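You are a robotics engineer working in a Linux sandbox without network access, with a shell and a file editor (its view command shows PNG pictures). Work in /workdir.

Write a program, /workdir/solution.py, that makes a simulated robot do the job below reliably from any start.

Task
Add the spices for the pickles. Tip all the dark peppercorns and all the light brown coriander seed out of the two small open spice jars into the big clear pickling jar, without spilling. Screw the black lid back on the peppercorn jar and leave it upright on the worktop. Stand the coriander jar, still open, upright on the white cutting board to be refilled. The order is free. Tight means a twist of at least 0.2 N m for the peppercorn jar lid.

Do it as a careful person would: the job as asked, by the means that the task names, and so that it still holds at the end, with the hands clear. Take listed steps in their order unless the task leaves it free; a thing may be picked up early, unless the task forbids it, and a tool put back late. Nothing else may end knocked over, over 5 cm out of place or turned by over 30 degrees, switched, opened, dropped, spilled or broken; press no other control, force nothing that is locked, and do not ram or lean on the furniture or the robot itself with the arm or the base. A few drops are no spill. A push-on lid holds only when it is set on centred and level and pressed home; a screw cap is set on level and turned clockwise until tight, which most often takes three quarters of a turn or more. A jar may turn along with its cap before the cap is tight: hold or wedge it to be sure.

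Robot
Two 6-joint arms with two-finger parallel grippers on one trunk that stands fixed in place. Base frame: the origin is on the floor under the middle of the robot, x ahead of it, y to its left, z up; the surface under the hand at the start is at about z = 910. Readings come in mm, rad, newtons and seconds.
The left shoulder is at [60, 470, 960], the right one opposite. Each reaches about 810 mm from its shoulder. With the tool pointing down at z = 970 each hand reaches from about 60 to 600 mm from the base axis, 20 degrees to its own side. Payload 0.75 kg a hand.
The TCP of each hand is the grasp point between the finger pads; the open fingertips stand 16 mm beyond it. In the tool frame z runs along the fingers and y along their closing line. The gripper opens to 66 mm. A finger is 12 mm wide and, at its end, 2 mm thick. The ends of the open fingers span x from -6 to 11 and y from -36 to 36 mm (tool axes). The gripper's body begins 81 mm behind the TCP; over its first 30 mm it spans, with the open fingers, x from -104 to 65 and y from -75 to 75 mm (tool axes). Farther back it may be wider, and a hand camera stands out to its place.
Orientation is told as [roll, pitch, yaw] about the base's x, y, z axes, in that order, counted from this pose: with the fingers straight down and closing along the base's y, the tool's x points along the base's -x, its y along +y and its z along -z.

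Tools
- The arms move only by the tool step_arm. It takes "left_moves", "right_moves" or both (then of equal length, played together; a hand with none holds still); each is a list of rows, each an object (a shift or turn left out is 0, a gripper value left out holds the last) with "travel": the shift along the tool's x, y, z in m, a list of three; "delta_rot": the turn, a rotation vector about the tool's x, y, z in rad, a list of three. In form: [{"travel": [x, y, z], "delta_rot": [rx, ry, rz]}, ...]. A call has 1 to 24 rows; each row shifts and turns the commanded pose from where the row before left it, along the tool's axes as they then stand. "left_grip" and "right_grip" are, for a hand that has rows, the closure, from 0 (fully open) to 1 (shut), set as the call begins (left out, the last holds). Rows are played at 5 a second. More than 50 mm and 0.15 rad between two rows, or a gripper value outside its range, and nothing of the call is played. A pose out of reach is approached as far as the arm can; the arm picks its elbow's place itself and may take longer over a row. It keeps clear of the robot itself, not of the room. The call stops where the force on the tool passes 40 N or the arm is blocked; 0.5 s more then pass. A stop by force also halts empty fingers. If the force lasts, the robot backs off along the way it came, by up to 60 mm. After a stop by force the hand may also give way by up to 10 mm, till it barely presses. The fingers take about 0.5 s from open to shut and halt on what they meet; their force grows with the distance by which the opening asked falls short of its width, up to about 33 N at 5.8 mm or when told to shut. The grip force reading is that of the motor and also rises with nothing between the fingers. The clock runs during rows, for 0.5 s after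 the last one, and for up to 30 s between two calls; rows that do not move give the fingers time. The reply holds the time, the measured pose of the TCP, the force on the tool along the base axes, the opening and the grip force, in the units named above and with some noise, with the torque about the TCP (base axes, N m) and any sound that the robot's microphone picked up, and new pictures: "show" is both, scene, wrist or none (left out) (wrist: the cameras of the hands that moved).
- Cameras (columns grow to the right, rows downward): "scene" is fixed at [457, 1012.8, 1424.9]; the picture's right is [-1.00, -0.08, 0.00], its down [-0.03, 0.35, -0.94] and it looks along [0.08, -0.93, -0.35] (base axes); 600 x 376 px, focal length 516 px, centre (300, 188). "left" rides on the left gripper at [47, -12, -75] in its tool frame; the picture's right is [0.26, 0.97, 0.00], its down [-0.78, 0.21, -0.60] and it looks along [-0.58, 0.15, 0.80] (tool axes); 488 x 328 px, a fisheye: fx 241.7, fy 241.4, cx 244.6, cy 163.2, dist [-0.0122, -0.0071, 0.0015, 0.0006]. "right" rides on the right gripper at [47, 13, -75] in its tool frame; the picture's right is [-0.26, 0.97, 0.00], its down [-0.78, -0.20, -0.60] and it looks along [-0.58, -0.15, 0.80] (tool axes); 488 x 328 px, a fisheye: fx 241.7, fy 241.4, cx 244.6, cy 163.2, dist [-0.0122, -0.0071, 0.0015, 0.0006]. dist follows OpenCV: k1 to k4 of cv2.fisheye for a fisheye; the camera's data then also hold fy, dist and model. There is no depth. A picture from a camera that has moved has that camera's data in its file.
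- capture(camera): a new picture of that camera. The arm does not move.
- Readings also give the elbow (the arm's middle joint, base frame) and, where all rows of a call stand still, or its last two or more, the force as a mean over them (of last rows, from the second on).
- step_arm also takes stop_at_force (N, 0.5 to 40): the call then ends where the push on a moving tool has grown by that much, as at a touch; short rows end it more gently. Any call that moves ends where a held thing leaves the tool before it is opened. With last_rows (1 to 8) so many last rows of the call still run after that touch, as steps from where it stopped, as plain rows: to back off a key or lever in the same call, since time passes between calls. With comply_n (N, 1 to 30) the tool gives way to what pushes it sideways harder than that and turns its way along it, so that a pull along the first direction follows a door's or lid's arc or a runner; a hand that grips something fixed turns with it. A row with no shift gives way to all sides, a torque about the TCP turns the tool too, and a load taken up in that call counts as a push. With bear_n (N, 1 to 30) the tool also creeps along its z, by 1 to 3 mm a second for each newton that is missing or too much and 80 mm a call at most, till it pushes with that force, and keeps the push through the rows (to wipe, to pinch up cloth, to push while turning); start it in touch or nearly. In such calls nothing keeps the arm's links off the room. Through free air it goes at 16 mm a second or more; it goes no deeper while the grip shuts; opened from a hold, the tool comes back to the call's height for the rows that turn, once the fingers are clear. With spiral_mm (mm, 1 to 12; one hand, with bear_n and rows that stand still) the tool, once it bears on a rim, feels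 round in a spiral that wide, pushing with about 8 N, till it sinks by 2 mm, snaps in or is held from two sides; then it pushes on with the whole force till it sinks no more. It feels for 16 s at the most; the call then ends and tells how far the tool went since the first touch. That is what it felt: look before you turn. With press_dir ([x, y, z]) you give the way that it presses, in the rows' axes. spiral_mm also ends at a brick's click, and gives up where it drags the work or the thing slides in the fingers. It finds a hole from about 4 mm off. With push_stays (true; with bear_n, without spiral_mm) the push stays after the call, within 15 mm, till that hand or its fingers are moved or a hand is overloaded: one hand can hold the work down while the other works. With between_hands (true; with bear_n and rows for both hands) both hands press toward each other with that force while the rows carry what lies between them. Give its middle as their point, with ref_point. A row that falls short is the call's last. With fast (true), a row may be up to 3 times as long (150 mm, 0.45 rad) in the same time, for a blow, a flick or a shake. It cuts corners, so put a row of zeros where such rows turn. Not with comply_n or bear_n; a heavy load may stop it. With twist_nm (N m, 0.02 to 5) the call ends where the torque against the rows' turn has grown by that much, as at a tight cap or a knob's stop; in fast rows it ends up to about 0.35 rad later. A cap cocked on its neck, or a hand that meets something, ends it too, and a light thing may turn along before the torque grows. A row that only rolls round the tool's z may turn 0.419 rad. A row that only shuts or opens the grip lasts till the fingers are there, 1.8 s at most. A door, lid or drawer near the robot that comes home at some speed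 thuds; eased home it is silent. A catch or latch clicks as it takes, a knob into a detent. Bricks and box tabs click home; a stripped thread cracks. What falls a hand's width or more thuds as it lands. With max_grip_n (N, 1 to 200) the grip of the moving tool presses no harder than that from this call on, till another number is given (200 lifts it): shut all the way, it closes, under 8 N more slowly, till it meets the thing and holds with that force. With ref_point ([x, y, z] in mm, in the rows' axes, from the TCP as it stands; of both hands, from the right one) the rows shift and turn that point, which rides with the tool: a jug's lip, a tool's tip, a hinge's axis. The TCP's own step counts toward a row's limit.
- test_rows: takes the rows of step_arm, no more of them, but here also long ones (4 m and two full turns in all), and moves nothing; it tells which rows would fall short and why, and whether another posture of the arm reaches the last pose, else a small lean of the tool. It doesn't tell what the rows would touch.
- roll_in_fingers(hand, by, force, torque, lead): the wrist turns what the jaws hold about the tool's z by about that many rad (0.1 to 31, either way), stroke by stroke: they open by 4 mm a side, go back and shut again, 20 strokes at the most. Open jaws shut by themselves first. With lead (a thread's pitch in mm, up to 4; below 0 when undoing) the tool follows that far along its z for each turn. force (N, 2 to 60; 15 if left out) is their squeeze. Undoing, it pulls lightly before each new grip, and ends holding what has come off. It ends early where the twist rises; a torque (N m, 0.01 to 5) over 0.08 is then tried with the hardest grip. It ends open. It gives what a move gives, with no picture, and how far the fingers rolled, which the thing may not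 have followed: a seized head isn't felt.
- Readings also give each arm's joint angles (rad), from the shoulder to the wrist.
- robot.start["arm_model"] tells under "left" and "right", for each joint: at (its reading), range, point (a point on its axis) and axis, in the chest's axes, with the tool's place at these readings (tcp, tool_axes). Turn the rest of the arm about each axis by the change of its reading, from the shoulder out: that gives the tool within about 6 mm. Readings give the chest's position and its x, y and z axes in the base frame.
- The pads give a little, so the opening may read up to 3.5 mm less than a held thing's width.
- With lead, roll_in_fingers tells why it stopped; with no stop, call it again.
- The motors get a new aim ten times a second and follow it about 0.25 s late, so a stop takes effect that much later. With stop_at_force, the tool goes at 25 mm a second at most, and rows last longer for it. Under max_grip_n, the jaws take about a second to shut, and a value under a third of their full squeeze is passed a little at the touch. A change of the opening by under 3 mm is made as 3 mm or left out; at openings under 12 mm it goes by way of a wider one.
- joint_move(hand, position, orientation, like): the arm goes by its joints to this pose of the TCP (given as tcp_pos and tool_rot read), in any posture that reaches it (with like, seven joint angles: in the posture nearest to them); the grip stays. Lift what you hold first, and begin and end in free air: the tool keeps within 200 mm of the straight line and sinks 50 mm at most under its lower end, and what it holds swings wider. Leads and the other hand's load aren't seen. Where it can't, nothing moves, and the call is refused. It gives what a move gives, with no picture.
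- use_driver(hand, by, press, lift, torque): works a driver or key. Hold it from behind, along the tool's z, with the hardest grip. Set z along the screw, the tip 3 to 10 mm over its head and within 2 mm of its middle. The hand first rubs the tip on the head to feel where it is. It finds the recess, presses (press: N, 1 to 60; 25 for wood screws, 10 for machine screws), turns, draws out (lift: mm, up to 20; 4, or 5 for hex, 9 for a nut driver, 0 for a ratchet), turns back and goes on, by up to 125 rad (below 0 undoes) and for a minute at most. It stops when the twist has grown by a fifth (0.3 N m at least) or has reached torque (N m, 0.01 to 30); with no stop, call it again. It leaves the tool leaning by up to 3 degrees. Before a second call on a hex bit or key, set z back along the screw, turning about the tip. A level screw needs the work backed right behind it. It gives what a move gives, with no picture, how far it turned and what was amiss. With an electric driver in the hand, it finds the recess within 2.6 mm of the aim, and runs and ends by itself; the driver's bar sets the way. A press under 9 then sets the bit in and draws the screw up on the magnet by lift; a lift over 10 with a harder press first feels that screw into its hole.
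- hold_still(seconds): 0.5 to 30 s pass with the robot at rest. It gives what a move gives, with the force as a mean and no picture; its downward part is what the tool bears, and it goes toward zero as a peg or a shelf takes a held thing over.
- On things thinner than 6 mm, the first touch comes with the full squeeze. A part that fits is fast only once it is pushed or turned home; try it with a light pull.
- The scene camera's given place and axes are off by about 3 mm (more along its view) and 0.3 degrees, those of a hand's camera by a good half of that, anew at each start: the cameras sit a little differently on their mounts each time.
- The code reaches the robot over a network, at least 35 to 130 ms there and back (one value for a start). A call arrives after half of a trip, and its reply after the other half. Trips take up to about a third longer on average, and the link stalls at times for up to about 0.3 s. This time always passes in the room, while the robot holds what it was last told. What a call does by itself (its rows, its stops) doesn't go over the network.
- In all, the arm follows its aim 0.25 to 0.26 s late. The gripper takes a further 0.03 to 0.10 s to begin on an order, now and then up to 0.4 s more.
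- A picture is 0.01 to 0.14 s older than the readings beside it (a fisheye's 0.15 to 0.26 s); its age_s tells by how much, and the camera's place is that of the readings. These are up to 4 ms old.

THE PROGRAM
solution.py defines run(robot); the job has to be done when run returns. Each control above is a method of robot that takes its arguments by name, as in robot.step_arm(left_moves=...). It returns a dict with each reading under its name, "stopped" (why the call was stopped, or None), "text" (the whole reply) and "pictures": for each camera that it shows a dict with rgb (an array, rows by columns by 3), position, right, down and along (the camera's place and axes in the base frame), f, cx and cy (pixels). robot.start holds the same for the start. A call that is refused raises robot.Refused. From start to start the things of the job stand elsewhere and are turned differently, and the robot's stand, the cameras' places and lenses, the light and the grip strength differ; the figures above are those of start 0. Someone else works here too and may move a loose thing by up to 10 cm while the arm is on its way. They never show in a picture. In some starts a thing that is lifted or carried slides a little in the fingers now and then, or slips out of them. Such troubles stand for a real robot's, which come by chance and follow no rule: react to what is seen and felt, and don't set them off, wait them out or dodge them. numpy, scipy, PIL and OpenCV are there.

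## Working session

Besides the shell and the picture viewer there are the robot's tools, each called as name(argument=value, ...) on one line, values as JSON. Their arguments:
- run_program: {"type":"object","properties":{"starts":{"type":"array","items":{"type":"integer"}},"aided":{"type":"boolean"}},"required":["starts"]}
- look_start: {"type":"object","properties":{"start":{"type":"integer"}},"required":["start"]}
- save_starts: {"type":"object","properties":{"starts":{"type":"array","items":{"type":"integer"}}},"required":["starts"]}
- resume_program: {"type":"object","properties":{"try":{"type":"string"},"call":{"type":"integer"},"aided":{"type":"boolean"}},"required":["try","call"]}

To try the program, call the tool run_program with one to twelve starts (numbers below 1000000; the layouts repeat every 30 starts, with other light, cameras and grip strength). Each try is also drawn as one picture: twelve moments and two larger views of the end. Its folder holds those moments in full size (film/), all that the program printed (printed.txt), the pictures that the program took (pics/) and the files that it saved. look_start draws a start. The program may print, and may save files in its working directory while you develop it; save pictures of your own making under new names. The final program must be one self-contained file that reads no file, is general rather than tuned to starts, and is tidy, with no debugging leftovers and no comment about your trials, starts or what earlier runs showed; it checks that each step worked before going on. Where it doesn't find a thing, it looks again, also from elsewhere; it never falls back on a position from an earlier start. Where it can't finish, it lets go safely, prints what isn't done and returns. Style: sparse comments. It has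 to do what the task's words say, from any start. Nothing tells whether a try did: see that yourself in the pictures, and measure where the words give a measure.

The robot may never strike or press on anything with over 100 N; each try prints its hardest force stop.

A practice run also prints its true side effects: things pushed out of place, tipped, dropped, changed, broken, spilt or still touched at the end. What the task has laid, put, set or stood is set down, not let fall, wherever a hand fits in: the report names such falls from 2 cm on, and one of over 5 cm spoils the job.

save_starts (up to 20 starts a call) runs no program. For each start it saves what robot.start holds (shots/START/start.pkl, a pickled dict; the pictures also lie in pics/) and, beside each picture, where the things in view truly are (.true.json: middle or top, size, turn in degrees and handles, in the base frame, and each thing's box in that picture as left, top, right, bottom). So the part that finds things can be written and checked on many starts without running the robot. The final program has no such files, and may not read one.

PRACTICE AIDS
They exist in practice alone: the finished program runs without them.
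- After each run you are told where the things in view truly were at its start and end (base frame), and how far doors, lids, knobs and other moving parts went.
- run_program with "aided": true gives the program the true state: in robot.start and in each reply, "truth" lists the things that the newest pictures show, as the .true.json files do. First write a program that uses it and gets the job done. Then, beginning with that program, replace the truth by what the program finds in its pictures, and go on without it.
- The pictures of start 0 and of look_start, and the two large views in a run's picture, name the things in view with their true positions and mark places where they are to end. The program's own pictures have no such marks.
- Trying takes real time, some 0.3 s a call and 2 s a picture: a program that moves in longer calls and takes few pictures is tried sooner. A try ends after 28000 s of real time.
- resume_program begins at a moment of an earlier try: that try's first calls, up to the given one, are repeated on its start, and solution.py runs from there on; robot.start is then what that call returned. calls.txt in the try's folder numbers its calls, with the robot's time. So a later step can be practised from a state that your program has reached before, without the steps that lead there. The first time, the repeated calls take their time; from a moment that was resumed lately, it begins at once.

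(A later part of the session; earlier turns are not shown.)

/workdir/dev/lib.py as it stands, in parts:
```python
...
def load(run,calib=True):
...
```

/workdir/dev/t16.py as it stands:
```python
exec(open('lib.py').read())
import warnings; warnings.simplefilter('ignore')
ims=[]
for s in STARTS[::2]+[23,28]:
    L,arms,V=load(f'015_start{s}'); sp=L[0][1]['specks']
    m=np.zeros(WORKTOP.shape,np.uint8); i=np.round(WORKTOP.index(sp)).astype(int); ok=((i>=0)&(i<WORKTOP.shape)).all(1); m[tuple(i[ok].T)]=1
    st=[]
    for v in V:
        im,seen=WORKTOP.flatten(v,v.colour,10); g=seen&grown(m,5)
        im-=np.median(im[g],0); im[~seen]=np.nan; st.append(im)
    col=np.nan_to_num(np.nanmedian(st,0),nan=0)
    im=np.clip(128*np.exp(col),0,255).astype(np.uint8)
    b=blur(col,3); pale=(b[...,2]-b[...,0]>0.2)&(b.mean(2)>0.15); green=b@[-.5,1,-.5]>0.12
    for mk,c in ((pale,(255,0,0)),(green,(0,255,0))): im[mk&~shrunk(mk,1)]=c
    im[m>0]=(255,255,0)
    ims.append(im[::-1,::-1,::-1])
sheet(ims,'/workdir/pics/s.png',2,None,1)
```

View /workdir/start0/pics/000_scene.png

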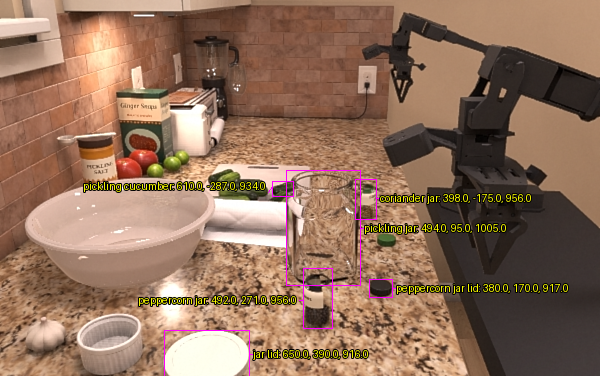

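```bash
cd /workdir/dev; cat > lay.py <<'E'
import glob,json,pickle,numpy as np
def layout(s):
    d={}
    for f in glob.glob(f'/workdir/shots/{s}/pics/*.true.json'):
        for t in json.load(open(f))['things']:
            d.setdefault(t['name'],t)
    return d
if __name__=='__main__':
    for s in range(30):
        d=layout(s)
        print(s,*[(k[:4]+k[-4:],[int(v) for v in d[k]['centre'][:2]]) for k in('peppercorn jar','coriander jar','pickling jar','peppercorn jar lid') if k in d], [k for k in d if k not in('peppercorn jar','coriander jar','pickling jar','peppercorn jar lid','top drawer','jar lid','pickling cucumber')])
E
python3 lay.py; python3 - <<'E'
import pickle
L=pickle.load(open('/workdir/runs/015_start3/log.pkl','rb'))
d={}
for n,k,r in L:
    for t in r.get('truth',[]) or []: d.setdefault(t['name'],t)
for k,v in d.items(): print(k,v)
print(L[3][2].keys())
print(L[3][2]['text'])
E
```

```text
0 ('pepp jar', [492, 271]) ('cori jar', [398, -175]) ('pick jar', [494, 95]) ('pepp lid', [380, 170]) []
1 ('pepp jar', [438, 269]) ('cori jar', [374, -153]) ('pick jar', [408, 15]) ('pepp lid', [330, 120]) ['cutting board', 'kitchen scale tare button']
2 ('pepp jar', [428, 315]) ('cori jar', [366, -132]) ('pick jar', [504, 76]) ('pepp lid', [380, 170]) ['cutting board']
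3 ('pepp jar', [410, 227]) ('cori jar', [465, -210]) ('pick jar', [472, 14]) ('pepp lid', [380, 120]) ['cutting board']
4 ('pepp jar', [490, 182]) ('cori jar', [437, -204]) ('pick jar', [516, 13]) ('pepp lid', [430, 170]) ['cutting board']
5 ('pepp jar', [500, 226]) ('cori jar', [487, -173]) ('pick jar', [519, 62]) ('pepp lid', [430, 220]) ['cutting board']
6 ('pepp jar', [445, 140]) ('cori jar', [540, -268]) ('pick jar', [550, -64]) ['cutting board', 'coriander jar lid']
7 ('pepp jar', [464, 227]) ('cori jar', [441, -121]) ('pick jar', [468, 33]) ('pepp lid', [380, 170]) ['cutting board']
8 ('pepp jar', [435, 218]) ('cori jar', [377, -95]) ('pick jar', [420, 54]) ('pepp lid', [330, 220]) ['kitchen scale tare button']
9 ('pepp jar', [430, 229]) ('cori jar', [427, -159]) ('pick jar', [409, 40]) ('pepp lid', [330, 170]) ['kitchen scale tare button', 'cutting board']
10 ('pepp jar', [547, 301]) ('cori jar', [452, -210]) ('pick jar', [558, 56]) ('pepp lid', [430, 120]) ['cutting board']
11 ('pepp jar', [399, 165]) ('cori jar', [402, -236]) ('pick jar', [417, -16]) ('pepp lid', [330, 120]) ['cutting board', 'kitchen scale tare button']
12 ('pepp jar', [402, 313]) ('cori jar', [437, -161]) ('pick jar', [489, 76]) ('pepp lid', [380, 170]) ['cutting board']
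13 ('pepp jar', [465, 179]) ('cori jar', [350, -199]) ('pick jar', [454, 17]) ('pepp lid', [330, 120]) ['cutting board', 'kitchen scale tare button']
14 ('pepp jar', [387, 239]) ('cori jar', [476, -170]) ('pick jar', [489, 118]) ('pepp lid', [380, 170]) ['cutting board']
15 ('pepp jar', [391, 227]) ('cori jar', [387, -139]) ('pick jar', [448, -10]) ('pepp lid', [330, 120]) ['cutting board', 'kitchen scale tare button']
16 ('pepp jar', [426, 324]) ('cori jar', [391, -109]) ('pick jar', [463, 87]) ('pepp lid', [380, 220]) ['cutting board']
17 ('pepp jar', [385, 232]) ('cori jar', [407, -206]) ('pick jar', [460, 0]) ('pepp lid', [380, 170]) ['cutting board']
18 ('pepp jar', [532, 250]) ('cori jar', [429, -213]) ('pick jar', [530, 38]) ('pepp lid', [430, 120]) ['cutting board']
19 ('pepp jar', [432, 358]) ('cori jar', [372, -87]) ('pick jar', [466, 102]) ('pepp lid', [380, 220]) []
20 ('pepp jar', [456, 150]) ('cori jar', [454, -298]) ('pick jar', [417, -51]) ('pepp lid', [330, 120]) ['cutting board', 'kitchen scale tare button']
21 ('pepp jar', [456, 298]) ('cori jar', [298, -269]) ('pick jar', [410, -21]) ('pepp lid', [330, 120]) ['cutting board', 'kitchen scale tare button']
22 ('pepp jar', [326, 235]) ('cori jar', [377, -149]) ('pick jar', [428, 49]) ('pepp lid', [330, 120]) ['cutting board', 'kitchen scale tare button']
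23 ('pepp jar', [377, 297]) ('cori jar', [517, 58]) ('pick jar', [500, 172]) ('pepp lid', [380, 220]) ['cutting board']
24 ('pepp jar', [396, 214]) ('cori jar', [386, -124]) ('pick jar', [459, 18]) ('pepp lid', [330, 120]) ['cutting board', 'kitchen scale tare button']
25 ('pepp jar', [434, 288]) ('cori jar', [415, -228]) ('pick jar', [505, 40]) ('pepp lid', [380, 120]) ['cutting board']
26 ('pepp jar', [316, 126]) ('cori jar', [378, -310]) ('pick jar', [451, -8]) ['cutting board', 'kitchen scale tare button', 'coriander jar lid', 'kitchen scale']
27 ('pepp jar', [482, 268]) ('cori jar', [559, -202]) ('pick jar', [509, -50]) ('pepp lid', [430, 120]) ['cutting board']
28 ('pepp jar', [414, 299]) ('cori jar', [488, -35]) ('pick jar', [502, 119]) ('pepp lid', [380, 220]) ['cutting board']
29 ('pepp jar', [393, 258]) ('cori jar', [396, -229]) ('pick jar', [464, -2]) ('pepp lid', [330, 120]) ['cutting board', 'kitchen scale tare button']
peppercorn jar {'name': 'peppercorn jar', 'centre': [410.0, 227.0, 956.0], 'size': [48.0, 48.0, 93.0], 'yaw': 93.0, 'tilt': 0, 'foot_top_z': [910.0, 1003.0]}
pickling jar {'name': 'pickling jar', 'centre': [472.0, 14.0, 1005.0], 'size': [125.0, 125.0, 190.0], 'yaw': 79.0, 'tilt': 0, 'foot_top_z': [910.0, 1100.0]}
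coriander jar {'name': 'coriander jar', 'centre': [465.0, -210.0, 956.0], 'size': [48.0, 48.0, 93.0], 'yaw': 103.0, 'tilt': 0, 'foot_top_z': [910.0, 1003.0]}
cutting board {'name': 'cutting board', 'top': [699.0, -360.0, 920.0], 'size': [340.0, 260.0], 'yaw': -90.0}
pickling cucumber {'name': 'pickling cucumber', 'centre': [610.0, -337.0, 934.0], 'size': [80.0, 32.0, 30.0], 'yaw': -132.0, 'tilt': 7, 'foot_top_z': [917.0, 952.0]}
top drawer {'name': 'top drawer', 'centre': [509.0, 428.0, 784.0], 'handles': [[264.0, 428.0, 802.0]], 'moves': 'slides', 'axis': [-1.0, 0.0, 0.0], 'now': 0.0, 'shut_open': [0.0, 475.0]}
peppercorn jar lid {'name': 'peppercorn jar lid', 'centre': [380.0, 120.0, 917.0], 'size': [40.0, 40.0, 15.0], 'yaw': -90.0, 'tilt': 0, 'foot_top_z': [910.0, 925.0]}
jar lid {'name': 'jar lid', 'centre': [650.0, 340.0, 916.0], 'size': [125.0, 125.0, 12.0], 'yaw': -90.0, 'tilt': 0, 'foot_top_z': [910.0, 922.0]}
kitchen scale tare button {'name': 'kitchen scale tare button', 'centre': [624.0, 565.0, 929.0], 'handles': [[624.0, 565.0, 931.0]], 'moves': 'slides', 'axis': [0.0, 0.0, -1.0], 'now': -0.0, 'shut_open': [0.0, 2.0]}
coriander jar lid {'name': 'coriander jar lid', 'centre': [355.0, -80.0, 917.0], 'size': [40.0, 40.0, 15.0], 'yaw': -90.0, 'tilt': 0, 'foot_top_z': [910.0, 925.0]}
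paper towel roll {'name': 'paper towel roll', 'centre': [691.0, -131.0, 945.0], 'size': [279.0, 69.0, 69.0], 'yaw': 177.0, 'tilt': 0, 'foot_top_z': [911.0, 979.0]}
paper towel {'name': 'paper towel', 'centre': [663.0, -106.0, 910.0], 'corners': [[779.0, -64.0, 910.0], [561.0, -38.0, 910.0], [547.0, -147.0, 910.0], [765.0, -173.0, 910.0]], 'top_z': 910.0, 'own_corners': [[561.0, -38.0, 910.0], [547.0, -147.0, 910.0], [765.0, -173.0, 910.0], [779.0, -64.0, 910.0]], 'lies_open': 1.0}
dict_keys(['stopped', 'text', 't', 'left_tcp_pos', 'left_tool_rot', 'left_wrist_force', 'left_ft_torque', 'left_gripper_width', 'left_finger_force', 'left_joint angles', 'left_elbow', 'right_tcp_pos', 'right_tool_rot', 'right_wrist_force', 'right_ft_torque', 'right_gripper_width', 'right_finger_force', 'right_joint angles', 'right_elbow', "left joints allow a turn about the tool's z of", 'chest position', 'chest axes', 'truth', 'pictures'])
t: 9.3
left_tcp_pos: [258.0, 550.4, 1318.0]
left_tool_rot: [0.513, 0.077, -1.721]
left_wrist_force: [5.2, 1.3, 1.8]
left_ft_torque: [0.22, -0.33, 0.2]
left_gripper_width: 65.9
left_finger_force: 0.1
left_joint angles: [-0.691, -0.398, 0.0, 1.086, 0.365, 2.019, -2.201]
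left_elbow: [13.1, 431.0, 1259.9]
right_tcp_pos: [300.4, -469.9, 1158.5]
right_tool_rot: [0.0, 0.005, -0.003]
right_wrist_force: [0.3, 1.0, 0.3]
right_ft_torque: [-0.07, 0.01, -0.02]
right_gripper_width: 65.9
right_finger_force: 0.1
right_joint angles: [0.0, -0.337, 0.0, 1.585, 0.0, 1.901, 0.002]
right_elbow: [16.9, -470.0, 1263.1]
left joints allow a turn about the tool's z of: [0.698, -5.236]
chest position: [-0.0, 0.0, 960.1]
chest axes: [[1.0, 0.0, 0.0], [0.0, 1.0, 0.0], [0.0, 0.0, 1.0]]
```

```bash
cd /workdir/dev; python3 t16.py; echo ok
```

```text
ok
```

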